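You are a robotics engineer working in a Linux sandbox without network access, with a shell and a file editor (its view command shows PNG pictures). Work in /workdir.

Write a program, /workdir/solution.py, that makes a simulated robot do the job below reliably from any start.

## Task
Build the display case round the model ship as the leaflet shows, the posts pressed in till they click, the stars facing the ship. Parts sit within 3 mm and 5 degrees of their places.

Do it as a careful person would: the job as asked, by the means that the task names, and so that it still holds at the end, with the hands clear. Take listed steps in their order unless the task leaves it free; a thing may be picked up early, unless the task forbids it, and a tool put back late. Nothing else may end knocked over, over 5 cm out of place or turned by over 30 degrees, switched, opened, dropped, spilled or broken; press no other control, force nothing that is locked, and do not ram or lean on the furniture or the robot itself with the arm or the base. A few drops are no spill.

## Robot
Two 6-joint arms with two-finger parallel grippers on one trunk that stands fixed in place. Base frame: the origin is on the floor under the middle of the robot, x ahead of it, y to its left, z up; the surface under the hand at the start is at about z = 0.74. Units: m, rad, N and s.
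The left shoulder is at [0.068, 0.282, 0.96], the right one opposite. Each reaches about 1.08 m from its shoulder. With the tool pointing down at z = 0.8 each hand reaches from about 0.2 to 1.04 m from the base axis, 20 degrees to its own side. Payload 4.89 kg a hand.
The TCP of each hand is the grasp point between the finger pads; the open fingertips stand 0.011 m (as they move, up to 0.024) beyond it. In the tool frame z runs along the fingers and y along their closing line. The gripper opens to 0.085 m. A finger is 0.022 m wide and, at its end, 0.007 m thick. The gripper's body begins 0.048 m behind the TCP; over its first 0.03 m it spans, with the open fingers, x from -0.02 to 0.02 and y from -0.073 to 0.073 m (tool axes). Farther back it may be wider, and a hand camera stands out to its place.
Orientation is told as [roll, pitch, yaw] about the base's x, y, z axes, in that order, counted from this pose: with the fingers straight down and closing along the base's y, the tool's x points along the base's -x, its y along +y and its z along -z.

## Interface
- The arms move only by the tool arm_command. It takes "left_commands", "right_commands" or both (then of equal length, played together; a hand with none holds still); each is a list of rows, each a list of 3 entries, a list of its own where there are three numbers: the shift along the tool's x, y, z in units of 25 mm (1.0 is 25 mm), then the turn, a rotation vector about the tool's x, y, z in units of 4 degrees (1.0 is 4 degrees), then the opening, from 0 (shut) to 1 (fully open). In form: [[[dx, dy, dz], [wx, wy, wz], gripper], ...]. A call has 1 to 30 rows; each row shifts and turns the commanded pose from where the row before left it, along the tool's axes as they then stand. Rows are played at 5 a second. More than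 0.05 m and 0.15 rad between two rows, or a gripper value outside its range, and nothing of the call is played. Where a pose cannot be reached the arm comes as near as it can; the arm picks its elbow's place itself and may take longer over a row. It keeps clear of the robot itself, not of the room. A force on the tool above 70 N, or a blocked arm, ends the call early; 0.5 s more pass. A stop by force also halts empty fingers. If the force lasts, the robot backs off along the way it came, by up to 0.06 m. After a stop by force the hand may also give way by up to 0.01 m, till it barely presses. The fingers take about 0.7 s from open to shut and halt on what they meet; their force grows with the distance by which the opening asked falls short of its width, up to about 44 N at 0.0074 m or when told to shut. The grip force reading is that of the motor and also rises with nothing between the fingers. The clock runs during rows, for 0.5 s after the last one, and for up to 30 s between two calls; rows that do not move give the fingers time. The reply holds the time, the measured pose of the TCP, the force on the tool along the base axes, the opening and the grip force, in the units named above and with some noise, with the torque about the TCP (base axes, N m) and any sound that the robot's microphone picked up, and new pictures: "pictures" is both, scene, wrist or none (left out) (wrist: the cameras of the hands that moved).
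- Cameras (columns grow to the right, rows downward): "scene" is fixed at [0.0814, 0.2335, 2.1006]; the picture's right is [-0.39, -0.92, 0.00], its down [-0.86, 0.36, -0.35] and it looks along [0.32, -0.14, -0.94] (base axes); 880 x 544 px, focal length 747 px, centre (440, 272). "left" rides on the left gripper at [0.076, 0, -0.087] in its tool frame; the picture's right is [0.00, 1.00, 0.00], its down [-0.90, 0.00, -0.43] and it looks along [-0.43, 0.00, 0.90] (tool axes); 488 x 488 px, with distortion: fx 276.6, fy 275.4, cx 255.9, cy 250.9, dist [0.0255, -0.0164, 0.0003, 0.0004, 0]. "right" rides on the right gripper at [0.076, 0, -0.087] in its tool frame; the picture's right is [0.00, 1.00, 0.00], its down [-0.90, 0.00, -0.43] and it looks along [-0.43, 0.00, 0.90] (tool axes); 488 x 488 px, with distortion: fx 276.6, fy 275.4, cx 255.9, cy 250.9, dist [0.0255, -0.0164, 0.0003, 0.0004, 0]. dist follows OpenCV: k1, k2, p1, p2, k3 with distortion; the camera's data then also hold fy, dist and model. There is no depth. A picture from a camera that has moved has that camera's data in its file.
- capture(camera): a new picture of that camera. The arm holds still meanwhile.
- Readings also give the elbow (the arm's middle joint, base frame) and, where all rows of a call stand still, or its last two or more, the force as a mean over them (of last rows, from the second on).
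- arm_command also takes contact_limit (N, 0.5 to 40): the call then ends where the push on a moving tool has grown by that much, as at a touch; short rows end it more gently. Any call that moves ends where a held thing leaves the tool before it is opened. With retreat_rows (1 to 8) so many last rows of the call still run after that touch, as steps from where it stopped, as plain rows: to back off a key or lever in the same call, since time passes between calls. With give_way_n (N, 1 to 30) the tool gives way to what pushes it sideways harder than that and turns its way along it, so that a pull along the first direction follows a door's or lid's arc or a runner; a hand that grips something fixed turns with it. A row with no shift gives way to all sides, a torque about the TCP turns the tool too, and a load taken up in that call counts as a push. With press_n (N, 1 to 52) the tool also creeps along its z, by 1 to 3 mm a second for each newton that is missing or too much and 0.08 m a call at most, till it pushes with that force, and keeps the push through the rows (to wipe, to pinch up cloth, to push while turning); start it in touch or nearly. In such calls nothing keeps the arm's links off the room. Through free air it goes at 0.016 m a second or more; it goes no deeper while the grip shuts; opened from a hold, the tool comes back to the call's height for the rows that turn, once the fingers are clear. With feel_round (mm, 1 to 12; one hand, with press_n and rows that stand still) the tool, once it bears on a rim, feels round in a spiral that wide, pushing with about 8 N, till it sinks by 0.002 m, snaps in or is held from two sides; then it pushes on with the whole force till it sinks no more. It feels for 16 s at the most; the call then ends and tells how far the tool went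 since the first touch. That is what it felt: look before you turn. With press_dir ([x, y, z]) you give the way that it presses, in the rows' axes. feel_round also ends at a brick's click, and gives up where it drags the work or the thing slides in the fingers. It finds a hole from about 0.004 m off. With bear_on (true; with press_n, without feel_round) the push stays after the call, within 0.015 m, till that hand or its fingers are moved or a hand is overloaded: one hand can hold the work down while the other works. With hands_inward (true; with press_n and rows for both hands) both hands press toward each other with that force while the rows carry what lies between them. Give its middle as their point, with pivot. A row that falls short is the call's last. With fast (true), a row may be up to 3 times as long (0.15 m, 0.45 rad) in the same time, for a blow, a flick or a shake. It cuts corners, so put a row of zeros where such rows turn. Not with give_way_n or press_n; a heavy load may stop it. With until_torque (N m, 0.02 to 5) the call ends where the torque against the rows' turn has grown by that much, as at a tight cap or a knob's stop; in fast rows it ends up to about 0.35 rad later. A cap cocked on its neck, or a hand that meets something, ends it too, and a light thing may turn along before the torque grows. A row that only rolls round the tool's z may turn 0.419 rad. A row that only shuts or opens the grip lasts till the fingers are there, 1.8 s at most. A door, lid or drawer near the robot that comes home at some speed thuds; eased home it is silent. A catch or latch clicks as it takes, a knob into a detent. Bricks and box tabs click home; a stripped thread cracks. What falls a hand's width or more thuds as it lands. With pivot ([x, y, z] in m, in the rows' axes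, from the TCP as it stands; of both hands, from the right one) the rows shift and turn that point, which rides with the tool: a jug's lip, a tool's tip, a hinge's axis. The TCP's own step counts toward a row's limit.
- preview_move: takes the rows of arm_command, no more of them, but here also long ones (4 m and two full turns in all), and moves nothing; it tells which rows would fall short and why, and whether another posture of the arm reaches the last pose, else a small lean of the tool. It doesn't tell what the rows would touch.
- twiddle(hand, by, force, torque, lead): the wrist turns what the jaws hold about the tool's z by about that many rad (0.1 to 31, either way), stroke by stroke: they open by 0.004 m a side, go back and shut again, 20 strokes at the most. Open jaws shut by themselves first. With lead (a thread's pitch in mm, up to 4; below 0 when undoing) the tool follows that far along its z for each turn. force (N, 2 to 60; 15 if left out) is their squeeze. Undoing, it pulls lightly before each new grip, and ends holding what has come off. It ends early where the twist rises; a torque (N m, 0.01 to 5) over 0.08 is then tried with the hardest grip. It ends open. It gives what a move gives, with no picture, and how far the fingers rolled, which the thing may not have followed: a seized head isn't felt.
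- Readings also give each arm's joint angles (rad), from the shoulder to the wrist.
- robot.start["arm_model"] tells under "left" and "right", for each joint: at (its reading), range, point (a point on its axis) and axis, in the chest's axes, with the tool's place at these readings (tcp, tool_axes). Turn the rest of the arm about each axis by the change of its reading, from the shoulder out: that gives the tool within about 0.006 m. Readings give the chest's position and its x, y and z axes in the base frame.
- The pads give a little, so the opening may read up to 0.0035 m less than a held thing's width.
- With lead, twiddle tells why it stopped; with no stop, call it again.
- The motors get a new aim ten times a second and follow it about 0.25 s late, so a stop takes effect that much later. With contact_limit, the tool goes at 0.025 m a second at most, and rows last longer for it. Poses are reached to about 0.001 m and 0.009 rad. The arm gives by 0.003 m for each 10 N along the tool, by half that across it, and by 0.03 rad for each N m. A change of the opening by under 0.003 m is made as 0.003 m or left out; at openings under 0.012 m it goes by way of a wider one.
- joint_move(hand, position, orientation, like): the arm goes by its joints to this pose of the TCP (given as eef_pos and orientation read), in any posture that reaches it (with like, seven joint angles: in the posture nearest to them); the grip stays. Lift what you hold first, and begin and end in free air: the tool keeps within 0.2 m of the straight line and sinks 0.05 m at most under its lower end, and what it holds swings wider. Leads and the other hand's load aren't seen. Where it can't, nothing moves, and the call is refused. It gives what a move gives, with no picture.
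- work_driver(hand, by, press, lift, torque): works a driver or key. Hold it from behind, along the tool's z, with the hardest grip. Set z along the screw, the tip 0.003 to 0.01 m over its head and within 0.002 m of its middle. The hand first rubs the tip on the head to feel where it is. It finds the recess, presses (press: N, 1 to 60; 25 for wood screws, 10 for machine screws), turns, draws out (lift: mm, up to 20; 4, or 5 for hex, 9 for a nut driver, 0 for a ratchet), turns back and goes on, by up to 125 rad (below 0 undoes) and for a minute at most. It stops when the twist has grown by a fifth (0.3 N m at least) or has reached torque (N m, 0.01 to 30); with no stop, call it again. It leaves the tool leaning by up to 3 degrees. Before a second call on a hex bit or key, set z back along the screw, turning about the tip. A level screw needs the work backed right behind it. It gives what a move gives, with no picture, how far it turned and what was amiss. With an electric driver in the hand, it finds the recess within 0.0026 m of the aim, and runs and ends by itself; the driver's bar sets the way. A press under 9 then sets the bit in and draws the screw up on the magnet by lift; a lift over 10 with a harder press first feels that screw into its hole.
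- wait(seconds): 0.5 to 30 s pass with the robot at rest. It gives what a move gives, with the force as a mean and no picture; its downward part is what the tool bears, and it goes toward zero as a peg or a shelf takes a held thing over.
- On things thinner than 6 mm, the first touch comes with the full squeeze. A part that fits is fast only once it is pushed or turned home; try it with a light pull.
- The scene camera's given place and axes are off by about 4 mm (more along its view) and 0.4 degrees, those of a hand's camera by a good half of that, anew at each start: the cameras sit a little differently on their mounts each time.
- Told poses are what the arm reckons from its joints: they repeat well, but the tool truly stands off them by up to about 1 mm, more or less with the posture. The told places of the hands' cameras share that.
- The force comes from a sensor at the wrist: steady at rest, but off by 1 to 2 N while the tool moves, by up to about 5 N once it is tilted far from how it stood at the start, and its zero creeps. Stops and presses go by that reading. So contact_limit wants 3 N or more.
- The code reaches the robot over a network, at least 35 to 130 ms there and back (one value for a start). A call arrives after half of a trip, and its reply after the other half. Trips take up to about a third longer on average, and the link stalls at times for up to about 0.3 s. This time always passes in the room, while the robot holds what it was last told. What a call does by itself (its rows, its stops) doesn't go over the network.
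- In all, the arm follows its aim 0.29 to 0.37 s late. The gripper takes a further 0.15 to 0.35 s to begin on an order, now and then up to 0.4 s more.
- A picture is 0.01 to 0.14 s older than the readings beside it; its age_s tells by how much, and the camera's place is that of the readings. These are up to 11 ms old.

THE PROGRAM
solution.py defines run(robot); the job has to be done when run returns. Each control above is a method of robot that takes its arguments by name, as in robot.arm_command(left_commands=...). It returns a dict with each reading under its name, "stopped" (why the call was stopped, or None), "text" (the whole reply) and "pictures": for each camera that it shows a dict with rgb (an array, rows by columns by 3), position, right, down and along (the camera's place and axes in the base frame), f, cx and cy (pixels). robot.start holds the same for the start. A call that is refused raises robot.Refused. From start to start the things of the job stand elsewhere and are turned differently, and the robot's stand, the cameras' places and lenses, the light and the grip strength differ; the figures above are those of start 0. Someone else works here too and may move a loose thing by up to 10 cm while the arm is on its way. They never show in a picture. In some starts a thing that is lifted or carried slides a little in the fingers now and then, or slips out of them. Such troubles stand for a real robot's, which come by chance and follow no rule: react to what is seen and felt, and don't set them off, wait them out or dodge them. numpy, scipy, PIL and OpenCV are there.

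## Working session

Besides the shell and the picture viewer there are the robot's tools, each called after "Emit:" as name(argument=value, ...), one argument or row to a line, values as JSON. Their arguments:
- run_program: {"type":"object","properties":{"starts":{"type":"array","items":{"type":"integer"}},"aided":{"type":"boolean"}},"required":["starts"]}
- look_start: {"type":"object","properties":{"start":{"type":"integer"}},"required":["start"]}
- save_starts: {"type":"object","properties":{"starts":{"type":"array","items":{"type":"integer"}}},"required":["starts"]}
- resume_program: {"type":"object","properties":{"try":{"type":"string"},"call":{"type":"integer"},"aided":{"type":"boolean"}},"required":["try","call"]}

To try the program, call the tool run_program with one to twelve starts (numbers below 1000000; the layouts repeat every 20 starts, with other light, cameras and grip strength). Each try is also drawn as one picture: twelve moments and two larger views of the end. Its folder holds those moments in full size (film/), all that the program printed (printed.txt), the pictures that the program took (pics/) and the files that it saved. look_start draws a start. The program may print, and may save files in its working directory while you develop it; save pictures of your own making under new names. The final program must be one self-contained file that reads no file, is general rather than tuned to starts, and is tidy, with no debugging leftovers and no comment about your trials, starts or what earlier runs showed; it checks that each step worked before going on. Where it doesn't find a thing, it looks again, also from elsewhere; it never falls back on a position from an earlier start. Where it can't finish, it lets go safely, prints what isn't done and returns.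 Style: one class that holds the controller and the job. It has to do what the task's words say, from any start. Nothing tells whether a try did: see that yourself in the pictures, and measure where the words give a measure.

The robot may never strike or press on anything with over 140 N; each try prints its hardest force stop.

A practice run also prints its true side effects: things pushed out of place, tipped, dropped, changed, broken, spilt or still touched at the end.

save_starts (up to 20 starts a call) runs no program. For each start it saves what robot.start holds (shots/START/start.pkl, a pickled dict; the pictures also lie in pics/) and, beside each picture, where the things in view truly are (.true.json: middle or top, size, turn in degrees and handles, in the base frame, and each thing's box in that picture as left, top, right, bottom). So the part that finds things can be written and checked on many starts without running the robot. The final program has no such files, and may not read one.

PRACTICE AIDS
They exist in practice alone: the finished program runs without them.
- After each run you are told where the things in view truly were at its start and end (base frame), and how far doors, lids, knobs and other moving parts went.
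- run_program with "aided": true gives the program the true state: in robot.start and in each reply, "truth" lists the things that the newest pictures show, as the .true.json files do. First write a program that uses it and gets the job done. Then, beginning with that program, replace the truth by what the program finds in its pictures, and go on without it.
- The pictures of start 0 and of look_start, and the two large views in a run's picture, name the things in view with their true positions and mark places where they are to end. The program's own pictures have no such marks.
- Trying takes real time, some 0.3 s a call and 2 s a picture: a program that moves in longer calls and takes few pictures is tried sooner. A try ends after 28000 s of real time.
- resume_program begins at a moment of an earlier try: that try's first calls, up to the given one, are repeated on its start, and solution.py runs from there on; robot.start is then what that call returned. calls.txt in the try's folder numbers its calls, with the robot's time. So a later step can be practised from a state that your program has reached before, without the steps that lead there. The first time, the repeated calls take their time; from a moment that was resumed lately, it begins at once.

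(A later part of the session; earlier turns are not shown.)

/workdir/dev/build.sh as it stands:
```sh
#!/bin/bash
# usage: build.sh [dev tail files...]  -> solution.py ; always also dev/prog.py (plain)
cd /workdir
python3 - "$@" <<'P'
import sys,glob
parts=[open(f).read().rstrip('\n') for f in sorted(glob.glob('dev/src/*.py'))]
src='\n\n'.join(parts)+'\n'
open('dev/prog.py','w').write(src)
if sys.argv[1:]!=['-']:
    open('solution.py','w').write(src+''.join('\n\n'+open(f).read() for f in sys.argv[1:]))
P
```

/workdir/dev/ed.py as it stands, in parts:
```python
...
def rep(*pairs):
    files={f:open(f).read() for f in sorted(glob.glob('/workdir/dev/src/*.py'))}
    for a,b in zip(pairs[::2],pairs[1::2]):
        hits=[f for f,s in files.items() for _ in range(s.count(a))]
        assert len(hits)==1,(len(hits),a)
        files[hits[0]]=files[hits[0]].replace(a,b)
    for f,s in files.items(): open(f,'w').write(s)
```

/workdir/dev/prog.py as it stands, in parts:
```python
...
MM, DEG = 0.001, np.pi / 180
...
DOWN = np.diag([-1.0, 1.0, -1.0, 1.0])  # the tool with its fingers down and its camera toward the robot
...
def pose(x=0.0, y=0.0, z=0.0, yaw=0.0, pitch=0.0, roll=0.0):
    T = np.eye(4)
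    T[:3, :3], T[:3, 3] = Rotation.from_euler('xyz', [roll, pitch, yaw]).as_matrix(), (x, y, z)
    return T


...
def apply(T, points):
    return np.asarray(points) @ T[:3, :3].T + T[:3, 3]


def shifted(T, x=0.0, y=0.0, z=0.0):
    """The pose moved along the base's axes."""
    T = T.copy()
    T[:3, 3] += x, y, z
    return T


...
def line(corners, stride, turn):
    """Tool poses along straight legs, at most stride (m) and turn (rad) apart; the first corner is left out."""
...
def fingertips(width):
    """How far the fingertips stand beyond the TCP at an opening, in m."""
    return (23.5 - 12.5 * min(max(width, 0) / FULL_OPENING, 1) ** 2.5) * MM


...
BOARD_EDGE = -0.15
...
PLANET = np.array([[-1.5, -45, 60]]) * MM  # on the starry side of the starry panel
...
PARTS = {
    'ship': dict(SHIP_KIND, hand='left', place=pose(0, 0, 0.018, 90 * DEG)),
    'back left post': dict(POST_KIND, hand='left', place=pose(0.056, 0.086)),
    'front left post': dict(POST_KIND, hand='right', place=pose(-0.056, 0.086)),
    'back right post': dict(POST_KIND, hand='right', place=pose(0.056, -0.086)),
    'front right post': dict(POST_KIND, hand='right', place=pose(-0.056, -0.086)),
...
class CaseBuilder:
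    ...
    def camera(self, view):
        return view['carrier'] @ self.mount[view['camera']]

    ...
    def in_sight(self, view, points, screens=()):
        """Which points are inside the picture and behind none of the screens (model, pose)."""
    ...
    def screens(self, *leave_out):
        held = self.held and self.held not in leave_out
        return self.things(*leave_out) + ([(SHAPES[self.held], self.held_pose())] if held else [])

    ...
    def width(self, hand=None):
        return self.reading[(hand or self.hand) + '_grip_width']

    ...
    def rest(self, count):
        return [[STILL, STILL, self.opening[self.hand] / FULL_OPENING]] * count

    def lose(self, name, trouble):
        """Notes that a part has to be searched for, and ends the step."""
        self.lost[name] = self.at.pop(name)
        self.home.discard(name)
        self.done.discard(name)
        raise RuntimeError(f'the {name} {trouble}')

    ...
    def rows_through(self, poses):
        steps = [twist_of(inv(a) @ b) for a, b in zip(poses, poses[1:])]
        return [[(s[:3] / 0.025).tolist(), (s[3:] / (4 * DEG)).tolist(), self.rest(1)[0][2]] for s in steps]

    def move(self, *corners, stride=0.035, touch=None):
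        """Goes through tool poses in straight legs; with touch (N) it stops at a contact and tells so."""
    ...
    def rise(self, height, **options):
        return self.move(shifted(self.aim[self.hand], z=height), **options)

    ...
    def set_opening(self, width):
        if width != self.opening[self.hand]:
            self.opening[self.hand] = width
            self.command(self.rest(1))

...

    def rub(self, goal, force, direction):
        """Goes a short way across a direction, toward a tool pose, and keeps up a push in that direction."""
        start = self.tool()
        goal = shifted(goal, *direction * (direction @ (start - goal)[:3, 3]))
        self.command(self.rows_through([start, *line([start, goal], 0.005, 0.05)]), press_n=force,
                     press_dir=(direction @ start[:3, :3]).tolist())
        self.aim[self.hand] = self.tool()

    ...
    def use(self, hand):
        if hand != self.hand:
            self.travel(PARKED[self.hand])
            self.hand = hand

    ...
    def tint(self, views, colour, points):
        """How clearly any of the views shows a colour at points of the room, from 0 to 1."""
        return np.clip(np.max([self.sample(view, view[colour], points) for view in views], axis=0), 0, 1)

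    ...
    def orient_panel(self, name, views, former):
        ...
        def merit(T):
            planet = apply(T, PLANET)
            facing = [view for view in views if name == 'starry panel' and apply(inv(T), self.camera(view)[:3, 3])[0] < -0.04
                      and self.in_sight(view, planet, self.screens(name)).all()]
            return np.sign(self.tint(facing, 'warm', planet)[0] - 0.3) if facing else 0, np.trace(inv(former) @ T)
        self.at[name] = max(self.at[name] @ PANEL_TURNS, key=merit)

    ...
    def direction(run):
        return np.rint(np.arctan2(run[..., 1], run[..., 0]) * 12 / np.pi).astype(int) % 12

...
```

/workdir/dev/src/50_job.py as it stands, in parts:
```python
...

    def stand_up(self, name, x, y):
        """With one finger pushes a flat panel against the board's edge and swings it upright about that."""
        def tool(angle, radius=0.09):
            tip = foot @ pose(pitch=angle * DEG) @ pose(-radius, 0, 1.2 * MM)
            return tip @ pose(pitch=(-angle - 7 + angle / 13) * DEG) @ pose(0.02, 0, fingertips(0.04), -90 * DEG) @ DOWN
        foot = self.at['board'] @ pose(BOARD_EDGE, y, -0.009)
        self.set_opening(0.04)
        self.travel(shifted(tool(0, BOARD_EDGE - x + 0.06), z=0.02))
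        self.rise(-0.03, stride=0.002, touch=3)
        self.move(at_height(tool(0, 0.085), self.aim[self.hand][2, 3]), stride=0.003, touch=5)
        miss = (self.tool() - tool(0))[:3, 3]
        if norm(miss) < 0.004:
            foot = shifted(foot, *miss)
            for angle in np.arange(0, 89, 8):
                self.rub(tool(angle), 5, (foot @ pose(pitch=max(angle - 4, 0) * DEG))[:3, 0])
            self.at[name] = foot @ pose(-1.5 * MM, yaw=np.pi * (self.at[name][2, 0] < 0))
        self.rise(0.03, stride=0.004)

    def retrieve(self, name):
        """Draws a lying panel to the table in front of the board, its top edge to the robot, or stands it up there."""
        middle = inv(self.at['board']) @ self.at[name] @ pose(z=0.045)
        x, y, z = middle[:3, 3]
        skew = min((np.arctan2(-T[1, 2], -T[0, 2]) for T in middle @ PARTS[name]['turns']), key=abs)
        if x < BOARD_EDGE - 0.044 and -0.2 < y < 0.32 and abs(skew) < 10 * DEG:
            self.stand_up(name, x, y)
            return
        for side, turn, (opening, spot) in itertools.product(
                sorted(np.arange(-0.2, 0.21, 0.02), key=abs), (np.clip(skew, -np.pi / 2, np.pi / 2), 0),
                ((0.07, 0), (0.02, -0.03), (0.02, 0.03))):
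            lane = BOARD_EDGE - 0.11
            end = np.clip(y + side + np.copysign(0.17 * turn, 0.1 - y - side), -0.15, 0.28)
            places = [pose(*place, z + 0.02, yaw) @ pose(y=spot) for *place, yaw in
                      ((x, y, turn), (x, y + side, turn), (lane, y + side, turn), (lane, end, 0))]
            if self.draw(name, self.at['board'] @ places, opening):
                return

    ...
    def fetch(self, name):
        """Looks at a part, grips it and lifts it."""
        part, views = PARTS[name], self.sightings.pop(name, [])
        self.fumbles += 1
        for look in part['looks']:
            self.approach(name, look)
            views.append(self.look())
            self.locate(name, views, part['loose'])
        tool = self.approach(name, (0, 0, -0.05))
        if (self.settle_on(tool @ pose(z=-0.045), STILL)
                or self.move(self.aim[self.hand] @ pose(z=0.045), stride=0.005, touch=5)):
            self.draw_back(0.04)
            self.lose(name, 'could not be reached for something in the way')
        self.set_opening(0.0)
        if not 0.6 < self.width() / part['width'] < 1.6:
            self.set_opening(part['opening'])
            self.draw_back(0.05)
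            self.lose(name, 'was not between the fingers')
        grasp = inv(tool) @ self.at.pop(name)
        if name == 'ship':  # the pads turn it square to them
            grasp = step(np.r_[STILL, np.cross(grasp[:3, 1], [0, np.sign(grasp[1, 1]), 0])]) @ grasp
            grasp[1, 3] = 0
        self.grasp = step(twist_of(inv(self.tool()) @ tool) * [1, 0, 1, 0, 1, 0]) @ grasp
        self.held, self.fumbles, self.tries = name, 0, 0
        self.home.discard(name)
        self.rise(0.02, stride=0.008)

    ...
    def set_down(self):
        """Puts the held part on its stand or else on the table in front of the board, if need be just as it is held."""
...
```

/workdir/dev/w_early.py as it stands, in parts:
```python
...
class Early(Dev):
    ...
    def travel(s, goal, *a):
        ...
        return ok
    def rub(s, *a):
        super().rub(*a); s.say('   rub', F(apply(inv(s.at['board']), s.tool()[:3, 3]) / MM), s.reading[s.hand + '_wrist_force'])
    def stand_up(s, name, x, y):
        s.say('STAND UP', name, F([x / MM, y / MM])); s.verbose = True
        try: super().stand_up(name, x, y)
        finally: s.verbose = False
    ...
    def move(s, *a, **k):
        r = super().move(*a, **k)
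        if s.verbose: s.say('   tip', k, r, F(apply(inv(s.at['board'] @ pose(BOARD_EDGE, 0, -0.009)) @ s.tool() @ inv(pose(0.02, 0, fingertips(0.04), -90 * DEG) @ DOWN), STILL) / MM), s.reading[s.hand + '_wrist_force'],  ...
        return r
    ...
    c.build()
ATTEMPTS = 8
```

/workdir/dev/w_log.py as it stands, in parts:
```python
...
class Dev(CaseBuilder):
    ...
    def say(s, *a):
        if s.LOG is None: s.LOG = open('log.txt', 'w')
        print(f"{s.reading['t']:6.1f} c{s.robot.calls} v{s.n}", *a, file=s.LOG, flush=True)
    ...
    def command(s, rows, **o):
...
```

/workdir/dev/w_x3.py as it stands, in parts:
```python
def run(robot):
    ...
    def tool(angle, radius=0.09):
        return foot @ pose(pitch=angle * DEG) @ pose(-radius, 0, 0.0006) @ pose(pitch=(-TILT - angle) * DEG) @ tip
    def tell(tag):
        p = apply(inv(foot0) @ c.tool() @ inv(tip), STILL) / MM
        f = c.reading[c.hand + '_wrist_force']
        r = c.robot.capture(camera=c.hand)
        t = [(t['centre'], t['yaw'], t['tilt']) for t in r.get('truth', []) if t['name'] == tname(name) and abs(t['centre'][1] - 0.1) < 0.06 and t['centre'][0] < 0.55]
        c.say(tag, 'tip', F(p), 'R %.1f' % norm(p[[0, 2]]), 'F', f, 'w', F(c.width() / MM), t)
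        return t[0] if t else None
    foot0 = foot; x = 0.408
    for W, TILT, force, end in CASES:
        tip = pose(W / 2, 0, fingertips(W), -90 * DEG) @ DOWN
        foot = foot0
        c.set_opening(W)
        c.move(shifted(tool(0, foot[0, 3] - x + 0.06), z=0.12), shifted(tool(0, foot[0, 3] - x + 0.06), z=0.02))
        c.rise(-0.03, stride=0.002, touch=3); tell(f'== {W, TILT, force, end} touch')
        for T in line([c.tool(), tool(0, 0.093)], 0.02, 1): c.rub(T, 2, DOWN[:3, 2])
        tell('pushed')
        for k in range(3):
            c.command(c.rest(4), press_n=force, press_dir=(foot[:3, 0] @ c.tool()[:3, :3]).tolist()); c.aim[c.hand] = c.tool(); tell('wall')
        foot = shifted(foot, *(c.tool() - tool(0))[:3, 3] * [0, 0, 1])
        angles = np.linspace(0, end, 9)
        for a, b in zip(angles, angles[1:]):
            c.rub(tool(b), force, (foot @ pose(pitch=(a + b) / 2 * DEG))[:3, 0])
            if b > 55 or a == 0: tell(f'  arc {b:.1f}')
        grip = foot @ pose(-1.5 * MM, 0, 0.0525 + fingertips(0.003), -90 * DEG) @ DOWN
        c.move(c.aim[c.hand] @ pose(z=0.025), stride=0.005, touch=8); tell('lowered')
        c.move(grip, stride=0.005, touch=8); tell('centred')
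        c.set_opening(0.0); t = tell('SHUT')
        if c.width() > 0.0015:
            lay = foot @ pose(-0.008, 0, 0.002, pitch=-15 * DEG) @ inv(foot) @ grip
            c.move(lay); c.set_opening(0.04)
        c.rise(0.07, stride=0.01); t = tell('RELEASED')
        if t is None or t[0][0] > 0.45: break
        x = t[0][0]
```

```bash
cd /workdir && cat $(ls -d runs/* | tail -1)/log.txt | cut -c1-170
```

```text
 168.6 c5 v0 == (0.06, 4.5, 5, 72) touch tip [-129.7 -0.8 1.3] R 129.7 F [0.2, 0.6, 0.9] w [59.9] [([0.408, 0.099, 0.741], -90.0, 90)]
 171.7 c8 v0 pushed tip [-92.9 0.4 1.3] R 92.9 F [-0.6, 0.1, 0.9] w [59.9] [([0.43, 0.1, 0.741], -90.0, 90)]
 173.3 c10 v0 wall tip [-89.9 -0.2 1.4] R 89.9 F [-1.0, 0.2, 2.6] w [60.3] [([0.433, 0.099, 0.741], -90.0, 90)]
 174.9 c12 v0 wall tip [-89.3 -0.5 1.3] R 89.3 F [-3.5, 0.1, 0.9] w [60.3] [([0.433, 0.1, 0.742], -90.0, 90)]
 176.4 c14 v0 wall tip [-89.2 -0.5 1.2] R 89.2 F [-4.3, 0.3, 1.2] w [60.3] [([0.433, 0.1, 0.742], -90.0, 90)]
 177.8 c16 v0   arc 9.0 tip [-88.3 0.6 14.8] R 89.5 F [-4.4, 0.0, 0.0] w [60.7] [([0.433, 0.1, 0.748], -90.0, 82)]
 185.8 c23 v0   arc 63.0 tip [-40.1 0.1 81.4] R 90.7 F [-2.7, -0.7, 3.8] w [60.3] [([0.457, 0.1, 0.781], -90.0, 26)]
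 187.2 c25 v0   arc 72.0 tip [-27.1 0.0 86.5] R 90.7 F [-2.0, -0.3, 3.6] w [60.3] [([0.463, 0.1, 0.783], -90.0, 17)]
 188.3 c27 v0 lowered tip [-26.8 -0.0 86.7] R 90.8 F [-1.2, 1.1, 2.3] w [60.3] [([0.464, 0.1, 0.783], -90.0, 17)]
 189.6 c29 v0 centred tip [-27.7 0.1 86.5] R 90.8 F [-1.0, 1.2, 2.3] w [60.3] [([0.463, 0.1, 0.783], -90.0, 18)]
 191.6 c31 v0 SHUT tip [-27.2 0.6 88.2] R 92.3 F [-0.7, 1.3, 6.5] w [3.3] [([0.478, 0.1, 0.785], -90.0, 3)]
```

```bash
cd /workdir/dev && python3 - <<'E'
s=open('w_x3.py').read()
s=s.replace("pose(pitch=(-TILT - angle) * DEG) @ tip","pose(pitch=(-TILT - angle * gain) * DEG) @ tip")
s=s.replace("for W, TILT, force, end in CASES","for W, TILT, gain, force, end in CASES").replace("{W, TILT, force, end}","{W, TILT, gain, force, end}")
s=s.replace("""        c.move(c.aim[c.hand] @ pose(z=0.025), stride=0.005, touch=8); tell('lowered')
        c.move(grip, stride=0.005, touch=8); tell('centred')
        c.set_opening(0.0); t = tell('SHUT')
        if c.width() > 0.0015:
""","""        stop = c.move(tool(end, 0.065), stride=0.005, touch=6); tell(f'lowered {stop}')
        if not stop:
            stop = c.move(grip, stride=0.005, touch=8); tell(f'centred {stop}')
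            c.set_opening(0.0); t = tell('SHUT')
        if not stop and c.width() > 0.0015:
""")
s=s.replace("""        for k in range(3):
            c.command(c.rest(4),""","""        for k in range(1):
            c.command(c.rest(12),""")
open('w_x3.py','w').write(s)
E
cat > w_s.py <<'E'
STATE = '/workdir/runs/031_start14/v027.pkl'
CASES = [(0.06, 4.5, 1.15, 5, 80)] * 4 + [(0.06, 4.5, 1.25, 5, 76)] * 4 + [(0.06, 4.5, 1.1, 5, 82)] * 3
E
./build.sh dev/w_log.py dev/w_s.py dev/w_x3.py
```

```text
(no output)
```

Emit:
resume_program(
  try="031_start14",
  call=67,
  aided=true,
)

```text
start 14: the program ran to its end; ended at 547 s after 342 calls; force stops 0; side effects: none; picture: runs/040_start14/film.png
truly, at the start (base frame, m): model ship middle [0.444, 0.24, 0.761], turned 119.0 degrees; short clear panel middle [0.553, 0.225, 0.794], turned -90.0 degrees; short clear panel middle [0.603, 0.225, 0.794], turned -90.0 degrees; long clear panel middle [0.653, 0.225, 0.794], turned -90.0 degrees; starry panel middle [0.703, 0.225, 0.794], turned -90.0 degrees; clear cover middle [0.678, -0.25, 0.772], turned -90.0 degrees; corner post middle [0.528, -0.165, 0.808], turned -90.0 degrees; corner post middle [0.528, -0.225, 0.808], turned -90.0 degrees; corner post middle [0.528, -0.285, 0.808], turned -90.0 degrees; corner post middle [0.528, -0.345, 0.808], turned -90.0 degrees; black plinth middle [0.623, 0.0, 0.774], turned -90.0 degrees; project board middle [0.628, 0.0, 0.756], turned -90.0 degrees; leaflet middle [0.883, 0.0, 0.873], turned -90.0 degrees
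truly, at the end (base frame, m): model ship middle [0.445, 0.239, 0.761], turned 118.0 degrees; short clear panel middle [0.418, 0.096, 0.741], turned -90.0 degrees; short clear panel middle [0.604, 0.225, 0.794], turned -90.0 degrees; long clear panel middle [0.654, 0.225, 0.794], turned -90.0 degrees; starry panel middle [0.704, 0.225, 0.794], turned -90.0 degrees; clear cover middle [0.679, -0.25, 0.772], turned -90.0 degrees; corner post middle [0.529, -0.165, 0.808], turned -90.0 degrees; corner post middle [0.529, -0.225, 0.808], turned -90.0 degrees; corner post middle [0.529, -0.285, 0.808], turned -90.0 degrees; corner post middle [0.529, -0.345, 0.808], turned -90.0 degrees; black plinth middle [0.624, 0.0, 0.774], turned -90.0 degrees; project board middle [0.629, 0.0, 0.756], turned -90.0 degrees; leaflet middle [0.883, 0.0, 0.873], turned -90.0 degrees
```

```bash
cd /workdir && cat $(ls -d runs/* | tail -1)/log.txt | cut -c1-170
```

```text
 168.6 c5 v0 == (0.06, 4.5, 1.15, 5, 80) touch tip [-129.3 -0.8 1.6] R 129.4 F [0.0, 0.5, 0.7] w [59.9] [([0.408, 0.099, 0.741], -90.0, 90)]
 171.7 c8 v0 pushed tip [-92.2 -0.1 1.3] R 92.2 F [-0.6, 0.5, 1.1] w [59.9] [([0.431, 0.099, 0.741], -90.0, 90)]
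 174.9 c10 v0 wall tip [-89.3 -0.2 1.3] R 89.3 F [-4.1, 0.3, 1.5] w [60.3] [([0.433, 0.099, 0.742], -90.0, 90)]
 176.5 c12 v0   arc 10.0 tip [-87.8 0.1 16.0] R 89.2 F [-5.0, -1.4, 0.5] w [60.7] [([0.433, 0.1, 0.749], -90.0, 80)]
 183.9 c18 v0   arc 60.0 tip [-43.8 -0.0 79.5] R 90.8 F [-2.9, 0.0, 4.2] w [60.3] [([0.455, 0.1, 0.78], -90.0, 29)]
 185.3 c20 v0   arc 70.0 tip [-29.9 -0.1 84.4] R 89.6 F [-1.1, 1.4, 1.5] w [59.9] [([0.463, 0.1, 0.783], -90.0, 18)]
 186.9 c22 v0   arc 80.0 tip [-13.3 -0.1 82.6] R 83.7 F [-0.5, 0.4, -0.2] w [59.9] [([0.471, 0.1, 0.785], -90.0, 7)]
 188.5 c24 v0 lowered False tip [-11.0 0.1 64.4] R 65.3 F [-0.2, 1.2, 0.0] w [59.9] [([0.471, 0.1, 0.785], -90.0, 8)]
 190.2 c26 v0 centred False tip [-31.5 0.2 58.0] R 66.0 F [0.1, 0.4, 0.7] w [59.9] [([0.462, 0.1, 0.783], -90.0, 19)]
 192.0 c28 v0 SHUT tip [-31.5 0.2 58.1] R 66.1 F [0.2, 0.1, 0.5] w [3.0] [([0.476, 0.1, 0.785], -90.0, 0)]
 197.6 c32 v0 RELEASED tip [-53.7 0.5 120.2] R 131.7 F [0.5, 0.3, -0.4] w [40.0] [([0.419, 0.099, 0.741], -90.0, 90)]
 204.0 c36 v0 == (0.06, 4.5, 1.15, 5, 80) touch tip [-117.1 0.9 1.4] R 117.1 F [-0.3, 0.5, 0.4] w [59.9] [([0.419, 0.099, 0.741], -90.0, 90)]
 206.7 c39 v0 pushed tip [-91.9 0.1 1.4] R 91.9 F [-0.7, 0.3, 1.2] w [59.9] [([0.431, 0.099, 0.741], -90.0, 90)]
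 209.9 c41 v0 wall tip [-89.1 0.1 1.4] R 89.1 F [-5.6, 1.3, 1.4] w [60.7] [([0.433, 0.099, 0.741], -90.0, 90)]
 211.5 c43 v0   arc 10.0 tip [-88.1 0.0 16.0] R 89.5 F [-5.0, 0.2, 0.3] w [60.7] [([0.433, 0.099, 0.749], -90.0, 81)]
 219.0 c49 v0   arc 60.0 tip [-44.2 0.0 79.0] R 90.5 F [-3.5, 1.3, 5.8] w [60.3] [([0.455, 0.099, 0.78], -90.0, 29)]
 220.6 c51 v0   arc 70.0 tip [-29.8 -0.3 84.2] R 89.3 F [-0.3, 0.2, -0.1] w [59.9] [([0.463, 0.099, 0.783], -90.0, 18)]
 222.2 c53 v0   arc 80.0 tip [-12.0 -0.6 81.2] R 82.0 F [-0.2, 0.3, -0.4] w [59.9] [([0.471, 0.099, 0.785], -90.0, 7)]
 223.8 c55 v0 lowered False tip [-11.3 -0.1 64.9] R 65.8 F [-0.1, 0.4, 0.6] w [59.9] [([0.471, 0.099, 0.785], -90.0, 8)]
 225.6 c57 v0 centred False tip [-32.0 0.4 58.2] R 66.4 F [0.6, 0.5, 0.7] w [59.9] [([0.462, 0.099, 0.783], -90.0, 19)]
 227.1 c59 v0 SHUT tip [-32.1 0.3 58.2] R 66.5 F [0.6, 0.0, 0.6] w [3.0] [([0.476, 0.099, 0.785], -90.0, 0)]
 232.8 c63 v0 RELEASED tip [-53.8 0.7 120.6] R 132.0 F [0.2, 0.4, -0.1] w [40.0] [([0.418, 0.098, 0.741], -90.0, 90)]
 239.3 c67 v0 == (0.06, 4.5, 1.15, 5, 80) touch tip [-118.8 0.5 1.3] R 118.8 F [0.0, 0.0, 0.5] w [59.9] [([0.418, 0.098, 0.741], -90.0, 90)]
 242.0 c70 v0 pushed tip [-92.6 -0.1 1.3] R 92.6 F [-0.6, -0.1, 1.1] w [59.9] [([0.43, 0.098, 0.741], -90.0, 90)]
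 245.2 c72 v0 wall tip [-88.9 0.1 1.1] R 88.9 F [-5.2, 0.8, 1.6] w [60.7] [([0.433, 0.098, 0.742], -90.0, 90)]
 246.8 c74 v0   arc 10.0 tip [-87.8 0.2 15.7] R 89.2 F [-5.1, -0.1, 0.8] w [60.7] [([0.434, 0.098, 0.749], -90.0, 81)]
 254.4 c80 v0   arc 60.0 tip [-44.4 -0.1 79.1] R 90.7 F [-3.0, 1.1, 4.3] w [60.3] [([0.455, 0.098, 0.78], -90.0, 29)]
 256.0 c82 v0   arc 70.0 tip [-29.1 0.0 84.6] R 89.4 F [-0.8, 1.2, 1.5] w [59.9] [([0.463, 0.098, 0.783], -90.0, 18)]
 257.4 c84 v0   arc 80.0 tip [-13.5 -0.7 84.8] R 85.9 F [-0.3, 0.2, 0.0] w [59.9] [([0.471, 0.098, 0.785], -90.0, 8)]
 259.1 c86 v0 lowered False tip [-11.5 0.5 64.7] R 65.7 F [0.5, 0.4, 0.4] w [59.9] [([0.47, 0.098, 0.785], -90.0, 8)]
 260.9 c88 v0 centred False tip [-32.2 -0.1 58.5] R 66.8 F [0.3, 0.3, 0.7] w [59.9] [([0.462, 0.098, 0.783], -90.0, 19)]
 262.7 c90 v0 SHUT tip [-32.2 0.0 58.5] R 66.8 F [0.4, 0.0, 0.5] w [3.0] [([0.476, 0.098, 0.785], -90.0, 0)]
 268.3 c94 v0 RELEASED tip [-53.9 0.4 121.1] R 132.6 F [0.0, 0.3, -0.5] w [40.0] [([0.418, 0.099, 0.741], -90.0, 90)]
 274.9 c98 v0 == (0.06, 4.5, 1.15, 5, 80) touch tip [-119.7 0.4 1.4] R 119.7 F [0.3, 0.0, 1.0] w [59.9] [([0.418, 0.099, 0.741], -90.0, 90)]
 277.6 c101 v0 pushed tip [-92.2 -0.0 1.3] R 92.2 F [-0.5, 0.1, 0.7] w [59.9] [([0.431, 0.099, 0.741], -90.0, 90)]
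 280.8 c103 v0 wall tip [-88.9 0.2 1.1] R 88.9 F [-3.9, 0.1, 1.3] w [60.3] [([0.433, 0.099, 0.742], -90.0, 90)]
 282.4 c105 v0   arc 10.0 tip [-87.8 -0.2 16.2] R 89.3 F [-5.5, 2.5, 0.4] w [60.7] [([0.434, 0.099, 0.749], -90.0, 80)]
 289.8 c111 v0   arc 60.0 tip [-44.7 -0.1 79.0] R 90.8 F [-3.2, -0.7, 4.9] w [60.3] [([0.455, 0.099, 0.78], -90.0, 30)]
 291.4 c113 v0   arc 70.0 tip [-28.9 0.5 84.5] R 89.3 F [-1.2, 1.7, 3.0] w [59.9] [([0.463, 0.099, 0.783], -90.0, 18)]
 292.8 c115 v0   arc 80.0 tip [-14.8 -0.2 85.6] R 86.9 F [-0.3, 0.3, 0.4] w [59.9] [([0.47, 0.099, 0.785], -90.0, 8)]
 294.6 c117 v0 lowered False tip [-10.3 -0.0 64.8] R 65.6 F [0.4, 0.1, -0.1] w [59.9] [([0.471, 0.099, 0.785], -90.0, 7)]
 296.3 c119 v0 centred False tip [-30.9 0.5 58.5] R 66.2 F [0.3, 0.2, 0.8] w [59.9] [([0.462, 0.099, 0.783], -90.0, 19)]
 298.4 c121 v0 SHUT tip [-31.0 0.6 58.5] R 66.3 F [-0.6, 0.4, 0.8] w [3.0] [([0.477, 0.099, 0.785], -90.0, 0)]
 303.8 c125 v0 RELEASED tip [-52.9 0.6 120.5] R 131.6 F [-0.2, 0.0, -0.1] w [40.0] [([0.418, 0.099, 0.741], -90.0, 90)]
 310.2 c129 v0 == (0.06, 4.5, 1.25, 5, 76) touch tip [-118.4 -0.1 1.4] R 118.4 F [0.2, 0.0, 1.4] w [59.9] [([0.418, 0.099, 0.741], -90.0, 90)]
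 312.9 c132 v0 pushed tip [-93.1 0.7 1.1] R 93.1 F [-0.5, 0.0, 1.5] w [59.9] [([0.43, 0.099, 0.741], -90.0, 90)]
 316.1 c134 v0 wall tip [-88.8 0.1 1.3] R 88.8 F [-4.3, 0.5, 1.6] w [60.3] [([0.433, 0.099, 0.741], -90.0, 90)]
 317.7 c136 v0   arc 9.5 tip [-87.5 0.2 15.3] R 88.9 F [-6.1, 0.6, 0.8] w [60.7] [([0.434, 0.099, 0.749], -90.0, 81)]
 324.7 c142 v0   arc 57.0 tip [-47.7 -0.0 75.8] R 89.6 F [-3.1, 0.2, 4.5] w [60.3] [([0.454, 0.098, 0.779], -90.0, 31)]
 326.1 c144 v0   arc 66.5 tip [-31.8 0.0 78.4] R 84.6 F [-0.4, 0.4, 0.1] w [59.9] [([0.461, 0.098, 0.783], -90.0, 21)]
 327.5 c146 v0   arc 76.0 tip [-18.2 -0.4 77.4] R 79.5 F [-0.3, 0.0, -0.2] w [59.9] [([0.468, 0.098, 0.784], -90.0, 12)]
 328.9 c148 v0 lowered False tip [-15.0 0.1 63.5] R 65.3 F [0.1, 0.3, 0.2] w [59.9] [([0.468, 0.098, 0.784], -90.0, 12)]
 330.5 c150 v0 centred False tip [-31.1 -0.1 58.5] R 66.3 F [0.2, 0.1, 1.3] w [59.9] [([0.462, 0.098, 0.783], -90.0, 19)]
 332.3 c152 v0 SHUT tip [-31.3 -0.1 58.5] R 66.4 F [0.1, 0.2, 1.2] w [3.0] [([0.477, 0.098, 0.785], -90.0, 0)]
 337.9 c156 v0 RELEASED tip [-53.6 -0.2 120.8] R 132.2 F [0.2, 0.3, -0.4] w [40.0] [([0.419, 0.099, 0.741], -90.0, 90)]
 344.5 c160 v0 == (0.06, 4.5, 1.25, 5, 76) touch tip [-116.7 -0.0 1.4] R 116.7 F [0.4, 0.2, 0.9] w [59.9] [([0.419, 0.099, 0.741], -90.0, 90)]
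 347.2 c163 v0 pushed tip [-91.9 0.1 1.4] R 91.9 F [-0.3, -0.1, 0.1] w [59.9] [([0.431, 0.099, 0.741], -90.0, 90)]
 350.4 c165 v0 wall tip [-88.8 0.4 1.2] R 88.8 F [-5.2, 0.7, 1.5] w [60.7] [([0.433, 0.099, 0.741], -90.0, 90)]
 352.0 c167 v0   arc 9.5 tip [-87.9 0.5 14.9] R 89.1 F [-4.3, 0.5, 0.6] w [60.3] [([0.434, 0.099, 0.748], -90.0, 81)]
 358.8 c173 v0   arc 57.0 tip [-47.9 -0.1 75.6] R 89.5 F [-4.8, -0.6, 6.7] w [60.7] [([0.454, 0.098, 0.779], -90.0, 32)]
 360.2 c175 v0   arc 66.5 tip [-32.6 -0.2 79.6] R 86.0 F [0.1, 0.5, -0.1] w [59.9] [([0.461, 0.098, 0.782], -90.0, 21)]
 361.7 c177 v0   arc 76.0 tip [-18.4 -0.1 77.5] R 79.7 F [-0.2, 0.3, -0.3] w [59.9] [([0.468, 0.098, 0.784], -90.0, 12)]
 363.1 c179 v0 lowered False tip [-14.8 0.2 64.1] R 65.8 F [0.0, 0.3, 0.0] w [59.9] [([0.468, 0.098, 0.784], -90.0, 11)]
 364.7 c181 v0 centred False tip [-30.8 0.3 58.4] R 66.0 F [0.2, 0.3, 0.8] w [59.9] [([0.463, 0.098, 0.783], -90.0, 19)]
 366.5 c183 v0 SHUT tip [-30.9 0.5 58.4] R 66.1 F [0.0, 0.2, 1.2] w [3.0] [([0.477, 0.098, 0.785], -90.0, 0)]
 372.1 c187 v0 RELEASED tip [-53.0 0.8 120.2] R 131.4 F [0.0, 0.5, -0.4] w [40.0] [([0.418, 0.098, 0.741], -89.0, 90)]
 378.5 c191 v0 == (0.06, 4.5, 1.25, 5, 76) touch tip [-118.0 -0.1 1.3] R 118.0 F [0.2, 0.5, 1.6] w [59.9] [([0.418, 0.098, 0.741], -89.0, 90)]
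 381.2 c194 v0 pushed tip [-92.9 0.3 1.2] R 92.9 F [-1.8, 0.6, 3.1] w [60.3] [([0.43, 0.098, 0.741], -90.0, 90)]
 384.4 c196 v0 wall tip [-88.7 -0.2 1.3] R 88.7 F [-4.8, 0.6, 1.4] w [60.3] [([0.434, 0.097, 0.741], -90.0, 90)]
 386.0 c198 v0   arc 9.5 tip [-87.7 0.1 15.1] R 89.0 F [-4.0, 1.0, 0.7] w [60.3] [([0.434, 0.098, 0.748], -90.0, 81)]
 393.0 c204 v0   arc 57.0 tip [-48.4 -0.0 76.7] R 90.7 F [-3.7, 1.6, 5.0] w [60.3] [([0.453, 0.098, 0.779], -90.0, 33)]
 394.4 c206 v0   arc 66.5 tip [-34.7 0.1 82.2] R 89.2 F [-0.3, 0.6, -0.2] w [59.9] [([0.461, 0.098, 0.782], -90.0, 22)]
 395.8 c208 v0   arc 76.0 tip [-18.3 0.0 80.4] R 82.5 F [-0.4, 0.3, -0.6] w [59.9] [([0.468, 0.098, 0.784], -90.0, 12)]
 397.4 c210 v0 lowered False tip [-15.0 -0.1 63.5] R 65.2 F [-0.2, -0.1, -0.1] w [59.9] [([0.468, 0.098, 0.784], -90.0, 12)]
 399.0 c212 v0 centred False tip [-30.9 0.6 57.7] R 65.5 F [-0.2, 0.3, 0.7] w [59.9] [([0.463, 0.097, 0.783], -90.0, 19)]
 400.8 c214 v0 SHUT tip [-31.0 0.1 57.8] R 65.6 F [-1.1, 0.0, 0.8] w [3.0] [([0.477, 0.098, 0.785], -90.0, 0)]
 406.4 c218 v0 RELEASED tip [-53.2 -0.2 120.2] R 131.5 F [-0.1, 0.2, -0.2] w [40.0] [([0.42, 0.097, 0.741], -90.0, 90)]
 412.7 c222 v0 == (0.06, 4.5, 1.25, 5, 76) touch tip [-115.6 -0.3 1.5] R 115.6 F [-0.1, 0.2, 1.0] w [59.9] [([0.42, 0.097, 0.741], -90.0, 90)]
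 415.4 c225 v0 pushed tip [-92.7 -0.4 1.2] R 92.7 F [-1.2, 0.4, 1.4] w [59.9] [([0.43, 0.097, 0.741], -90.0, 90)]
 418.6 c227 v0 wall tip [-88.5 0.1 1.1] R 88.5 F [-5.6, 0.7, 2.0] w [60.7] [([0.434, 0.097, 0.741], -90.0, 90)]
 420.2 c229 v0   arc 9.5 tip [-87.5 0.2 15.0] R 88.8 F [-4.9, 0.9, 1.0] w [60.3] [([0.434, 0.097, 0.748], -90.0, 81)]
 427.0 c235 v0   arc 57.0 tip [-44.9 0.2 72.3] R 85.1 F [-0.3, 0.0, -0.4] w [59.9] [([0.455, 0.097, 0.78], -90.0, 30)]
 428.4 c237 v0   arc 66.5 tip [-30.5 0.1 73.9] R 79.9 F [-0.5, 0.5, -0.1] w [59.9] [([0.461, 0.097, 0.782], -90.0, 21)]
 429.8 c239 v0   arc 76.0 tip [-16.4 0.2 72.6] R 74.5 F [-0.6, 0.2, -0.4] w [59.9] [([0.468, 0.097, 0.784], -90.0, 12)]
 431.0 c241 v0 lowered False tip [-15.3 -0.0 63.3] R 65.2 F [-0.6, 0.1, -0.1] w [59.9] [([0.468, 0.097, 0.784], -90.0, 12)]
 432.6 c243 v0 centred False tip [-31.6 0.2 58.0] R 66.0 F [-0.4, 0.2, 0.8] w [59.9] [([0.462, 0.097, 0.783], -90.0, 19)]
 434.6 c245 v0 SHUT tip [-31.4 0.3 58.0] R 65.9 F [-0.1, 0.4, 0.9] w [3.0] [([0.476, 0.097, 0.785], -90.0, 0)]
 440.2 c249 v0 RELEASED tip [-53.9 -0.4 119.5] R 131.1 F [0.1, 0.0, -0.4] w [40.0] [([0.42, 0.097, 0.741], -90.0, 90)]
 446.7 c253 v0 == (0.06, 4.5, 1.1, 5, 82) touch tip [-116.2 -1.1 1.1] R 116.2 F [0.0, 0.8, 0.9] w [59.9] [([0.42, 0.097, 0.741], -90.0, 90)]
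 449.4 c256 v0 pushed tip [-92.3 0.5 1.3] R 92.3 F [-0.3, -0.3, 1.2] w [59.9] [([0.431, 0.097, 0.741], -90.0, 90)]
 452.6 c258 v0 wall tip [-88.5 0.9 1.3] R 88.5 F [-4.1, 0.9, 1.4] w [60.3] [([0.434, 0.098, 0.741], -90.0, 90)]
 454.2 c260 v0   arc 10.2 tip [-87.2 0.4 16.7] R 88.8 F [-4.1, 0.1, 0.4] w [60.3] [([0.434, 0.097, 0.749], -90.0, 80)]
 461.8 c266 v0   arc 61.5 tip [-41.5 -0.3 80.4] R 90.5 F [-2.3, -0.5, 3.9] w [60.3] [([0.457, 0.097, 0.781], -90.0, 28)]
 463.4 c268 v0   arc 71.8 tip [-27.2 0.7 84.4] R 88.6 F [-0.5, 0.2, 0.0] w [59.9] [([0.465, 0.097, 0.784], -90.0, 17)]
 465.0 c270 v0   arc 82.0 tip [-9.5 -0.9 82.1] R 82.6 F [-0.7, 0.7, 0.7] w [59.9] [([0.473, 0.097, 0.785], -90.0, 5)]
 466.6 c272 v0 lowered False tip [-9.3 0.5 65.1] R 65.8 F [-0.2, 0.1, 0.6] w [59.9] [([0.472, 0.097, 0.785], -90.0, 7)]
 468.4 c274 v0 centred False tip [-32.1 0.7 58.9] R 67.1 F [-0.3, 0.2, 0.9] w [59.9] [([0.462, 0.097, 0.783], -90.0, 20)]
 470.2 c276 v0 SHUT tip [-32.2 0.9 58.9] R 67.1 F [0.0, 0.4, 0.9] w [3.0] [([0.476, 0.097, 0.785], -90.0, 0)]
 475.8 c280 v0 RELEASED tip [-54.1 0.6 120.4] R 132.0 F [0.0, -0.2, -0.2] w [40.0] [([0.417, 0.096, 0.741], -90.0, 90)]
 482.4 c284 v0 == (0.06, 4.5, 1.1, 5, 82) touch tip [-120.6 0.7 1.3] R 120.6 F [0.1, 0.1, 1.3] w [59.9] [([0.417, 0.096, 0.741], -90.0, 90)]
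 485.1 c287 v0 pushed tip [-93.0 -0.8 1.3] R 93.0 F [-2.0, 0.5, 3.4] w [60.3] [([0.43, 0.095, 0.741], -90.0, 90)]
 488.2 c289 v0 wall tip [-88.8 -0.2 1.3] R 88.8 F [-3.3, 0.3, 1.7] w [60.3] [([0.434, 0.096, 0.742], -90.0, 90)]
 489.8 c291 v0   arc 10.2 tip [-87.2 0.1 16.1] R 88.7 F [-5.1, 0.7, 0.9] w [60.3] [([0.434, 0.096, 0.749], -90.0, 80)]
 497.3 c297 v0   arc 61.5 tip [-42.1 -0.0 79.8] R 90.3 F [-2.4, 0.1, 4.1] w [60.3] [([0.456, 0.096, 0.78], -90.0, 28)]
 498.9 c299 v0   arc 71.8 tip [-26.8 0.3 85.2] R 89.3 F [-1.6, 0.7, 3.5] w [59.9] [([0.465, 0.096, 0.784], -90.0, 17)]
 500.4 c301 v0   arc 82.0 tip [-11.2 -0.0 85.8] R 86.5 F [-0.6, 0.3, -0.2] w [59.9] [([0.473, 0.096, 0.785], -90.0, 6)]
 502.2 c303 v0 lowered False tip [-8.1 -0.2 64.1] R 64.6 F [-0.2, 0.6, 0.3] w [59.9] [([0.473, 0.096, 0.785], -90.0, 6)]
 504.0 c305 v0 centred False tip [-31.4 0.2 57.3] R 65.3 F [0.1, 0.3, 0.7] w [59.9] [([0.462, 0.096, 0.783], -90.0, 19)]
 506.0 c307 v0 SHUT tip [-31.4 0.2 57.4] R 65.4 F [0.1, 0.3, 0.5] w [3.0] [([0.477, 0.096, 0.785], -90.0, 0)]
 511.6 c311 v0 RELEASED tip [-53.4 0.2 120.3] R 131.7 F [0.1, 0.1, -0.1] w [40.0] [([0.418, 0.096, 0.741], -90.0, 90)]
 517.9 c315 v0 == (0.06, 4.5, 1.1, 5, 82) touch tip [-118.5 0.1 1.4] R 118.5 F [0.2, 0.2, 1.7] w [59.9] [([0.418, 0.096, 0.741], -90.0, 90)]
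 520.6 c318 v0 pushed tip [-92.9 0.0 1.4] R 92.9 F [-0.2, 0.4, 0.3] w [59.9] [([0.43, 0.096, 0.741], -90.0, 90)]
 523.8 c320 v0 wall tip [-88.3 -0.4 1.3] R 88.3 F [-4.3, 0.6, 1.3] w [60.3] [([0.434, 0.096, 0.741], -90.0, 90)]
 525.4 c322 v0   arc 10.2 tip [-87.1 0.5 16.8] R 88.7 F [-5.2, 0.4, 0.8] w [60.3] [([0.434, 0.097, 0.749], -90.0, 80)]
 533.1 c328 v0   arc 61.5 tip [-42.1 -0.0 80.1] R 90.5 F [-2.9, -0.1, 4.5] w [60.3] [([0.456, 0.096, 0.78], -90.0, 28)]
 534.6 c330 v0   arc 71.8 tip [-27.2 0.1 85.0] R 89.2 F [-1.2, 0.4, 1.6] w [59.9] [([0.465, 0.096, 0.784], -90.0, 17)]
 536.2 c332 v0   arc 82.0 tip [-9.5 0.2 81.4] R 82.0 F [-0.5, 0.6, 0.4] w [59.9] [([0.473, 0.096, 0.785], -90.0, 6)]
 537.8 c334 v0 lowered False tip [-8.5 0.0 66.2] R 66.8 F [-0.3, 0.6, 1.0] w [59.9] [([0.473, 0.096, 0.785], -90.0, 6)]
 539.6 c336 v0 centred False tip [-31.7 0.0 59.0] R 67.0 F [0.0, 0.2, 1.1] w [59.9] [([0.462, 0.096, 0.783], -90.0, 20)]
 541.4 c338 v0 SHUT tip [-31.8 0.0 59.0] R 67.0 F [0.2, 0.4, 1.0] w [3.0] [([0.476, 0.096, 0.785], -90.0, 0)]
 546.6 c342 v0 RELEASED tip [-54.4 0.3 121.4] R 133.0 F [-0.1, 0.5, -0.1] w [40.0] [([0.418, 0.096, 0.741], -90.0, 90)]
```

```bash
cd /workdir/dev && python3 - <<'E'
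from ed import rep
s=open('src/50_job.py').read()
a=s.index("    def stand_up(self"); b=s.index("    def retrieve(self")
new='''    def stand_up(self, name, x, y):
        """With one fingertip pushes a flat panel against the board's edge and swings it up about that edge,
        till it leans on the finger; then grips it and puts it back in its rack."""
        def tool(angle, radius=0.09):
            tip = foot @ pose(pitch=angle * DEG) @ pose(-radius, 0, 0.6 * MM, pitch=(-4.5 - 1.2 * angle) * DEG)
            return tip @ pose(0.03, 0, fingertips(0.06), -90 * DEG) @ DOWN
        foot = self.at['board'] @ pose(BOARD_EDGE, y, -0.009)
        self.use(PARTS[name]['hand'])
        self.set_opening(0.06)
        self.travel(shifted(tool(0, BOARD_EDGE - x + 0.06), z=0.02))
        self.rise(-0.03, stride=0.002, touch=3)
        for T in line([self.tool(), tool(0, 0.093)], 0.02, 0.1):
            self.rub(T, 2, DOWN[:3, 2])
        self.rub(self.tool(), 5, foot[:3, 0], dwell=12)
        miss = (self.tool() - tool(0))[:3, 3]
        if norm(miss) < 0.005:
            foot = shifted(foot, *miss)
            for angle in range(10, 81, 10):
                self.rub(tool(angle), 5, (foot @ pose(pitch=(angle - 5) * DEG))[:3, 0])
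            grip = foot @ pose(-2 * MM, 0, 0.075, -90 * DEG) @ DOWN
            if not self.move(tool(80, 0.065), grip, stride=0.005, touch=6):
                self.at[name] = foot @ pose(-2 * MM, yaw=np.pi * (self.at[name][2, 0] < 0))
                self.grip(name, grip)
                self.set_down()
                self.lose(name, 'was stood up and put back in its rack')
        self.rise(0.04, stride=0.005)

'''
open('src/50_job.py','w').write(s[:a]+new+s[b:])
rep('''    def rub(self, goal, force, direction):
        """Goes a short way across a direction, toward a tool pose, and keeps up a push in that direction."""
''','''    def rub(self, goal, force, direction, dwell=0):
        """Goes a short way across a direction, toward a tool pose, and keeps up a push in that direction."""
''',
'''        self.command(self.rows_through([start, *line([start, goal], 0.005, 0.05)]), press_n=force,
                     press_dir=(direction @ start[:3, :3]).tolist())
''','''        rows = self.rows_through([start, *line([start, goal], 0.005, 0.05)]) + self.rest(dwell)
        self.command(rows, press_n=force, press_dir=(direction @ start[:3, :3]).tolist())
''',
'''            self.lose(name, 'could not be reached for something in the way')
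        self.set_opening(0.0)
''','''            self.lose(name, 'could not be reached for something in the way')
        self.grip(name, tool)

    def grip(self, name, tool):
        """Shuts the fingers on a part, with the hand come to a tool pose, and lifts it."""
        part = PARTS[name]
        self.set_opening(0.0)
''',
'''        """Looks at a part, grips it and lifts it."""''','''        """Looks at a part, goes to it and takes it."""''',
'''            planet = apply(T, PLANET)
            facing = [view for view in views if name == 'starry panel' and apply(inv(T), self.camera(view)[:3, 3])[0] < -0.04
                      and self.in_sight(view, planet, self.screens(name)).all()]
            return np.sign(self.tint(facing, 'warm', planet)[0] - 0.3) if facing else 0, np.trace(inv(former) @ T)
''','''            planet = apply(T, PLANET)
            facing = [view for view in views if apply(inv(T), self.camera(view)[:3, 3])[0] < -0.04
                      and self.in_sight(view, planet, self.screens(name)).all() and name == 'starry panel']
            return np.sign(self.tint(facing, 'warm', planet)[0] - 0.3) if facing else 0, np.trace(inv(former) @ T)
''')
s=open('w_early.py').read()
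s=s.replace("def rub(s, *a):\n        super().rub(*a); s.say(","def rub(s, *a, **k):\n        super().rub(*a, **k); s.verbose and s.say(")
s=s.replace("pose(0.02, 0, fingertips(0.04), -90 * DEG)","pose(0.03, 0, fingertips(0.06), -90 * DEG)")
s=s.replace("ATTEMPTS = 8\n","")
open('w_early.py','w').write(s)
E
./build.sh dev/w_log.py dev/w_early.py; tail -5 w_early.py; cat w_drop.py | head -40
```

```text
def run(robot):
    tap = Tap(robot); c = Early(tap); tap.owner = c
    rng = np.random.default_rng(zlib.crc32(robot.start['pictures']['scene']['rgb'].tobytes()))
    c.plan = {n: (rng.uniform(0.01, 0.04), rng.choice((1, -1)) * rng.uniform(0.002, 0.007), rng.normal(0, 2) * DEG) for n in PANELS[rng.integers(0, 3):]}
    c.build()
import zlib
class Drop(Dev):
    """lets chosen parts fall at a random moment of the carry"""
    plan = {}; left = None; last = None
    def fetch(s, name):
        s.left = None; super().fetch(name); s.left = s.plan.pop(name, None)
    def move(s, *corners, **k):
        if s.held and s.left is not None and norm((corners[-1] @ s.grasp - s.at['plinth'])[:2, 3]) < 0.15:
            poses = [s.aim[s.hand]] + line([s.aim[s.hand], *corners], 0.035, 0.12)
            n = int(round(s.left * (len(poses) - 1))); poses = poses[:n + 3]
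            steps = [twist_of(inv(a) @ b) for a, b in zip(poses, poses[1:])] + [np.zeros(6)] * (n + 5 - len(poses))
            rows = [[(t[:3] / 0.025).tolist(), (t[3:] / (4 * DEG)).tolist(), 0.0 if i < n - 1 else (PARTS[s.held]['width'] + 0.005) / FULL_OPENING] for i, t in enumerate(steps)]
            for i in range(0, len(rows), 30): s.reading = s.robot.arm_command(**{s.hand + '_commands': rows[i:i + 30]})
            s.aim[s.hand] = poses[-1]; name = s.held; s.at[name] = s.held_pose(); s.held = None; s.say('DROP', name, 'share %.2f' % s.left, 'at', F(apply(inv(s.at['board']), apply(poses[min(n, len(poses) - 1)] @ s.grasp, STILL)) / MM)); s.left = None
            s.opening[s.hand] = 0.04; s.lose(name, 'was dropped (forced)')
        return super().move(*corners, **k)
    def undone(s):
        u = super().undone()
        return u if s.last is None or s.last in u or s.held else []
def run(robot):
    tap = Tap(robot); c = Drop(tap); tap.owner = c
    rng = np.random.default_rng(zlib.crc32(robot.start['pictures']['scene']['rgb'].tobytes()))
    c.plan, c.last = make_plan(rng); c.build()
```

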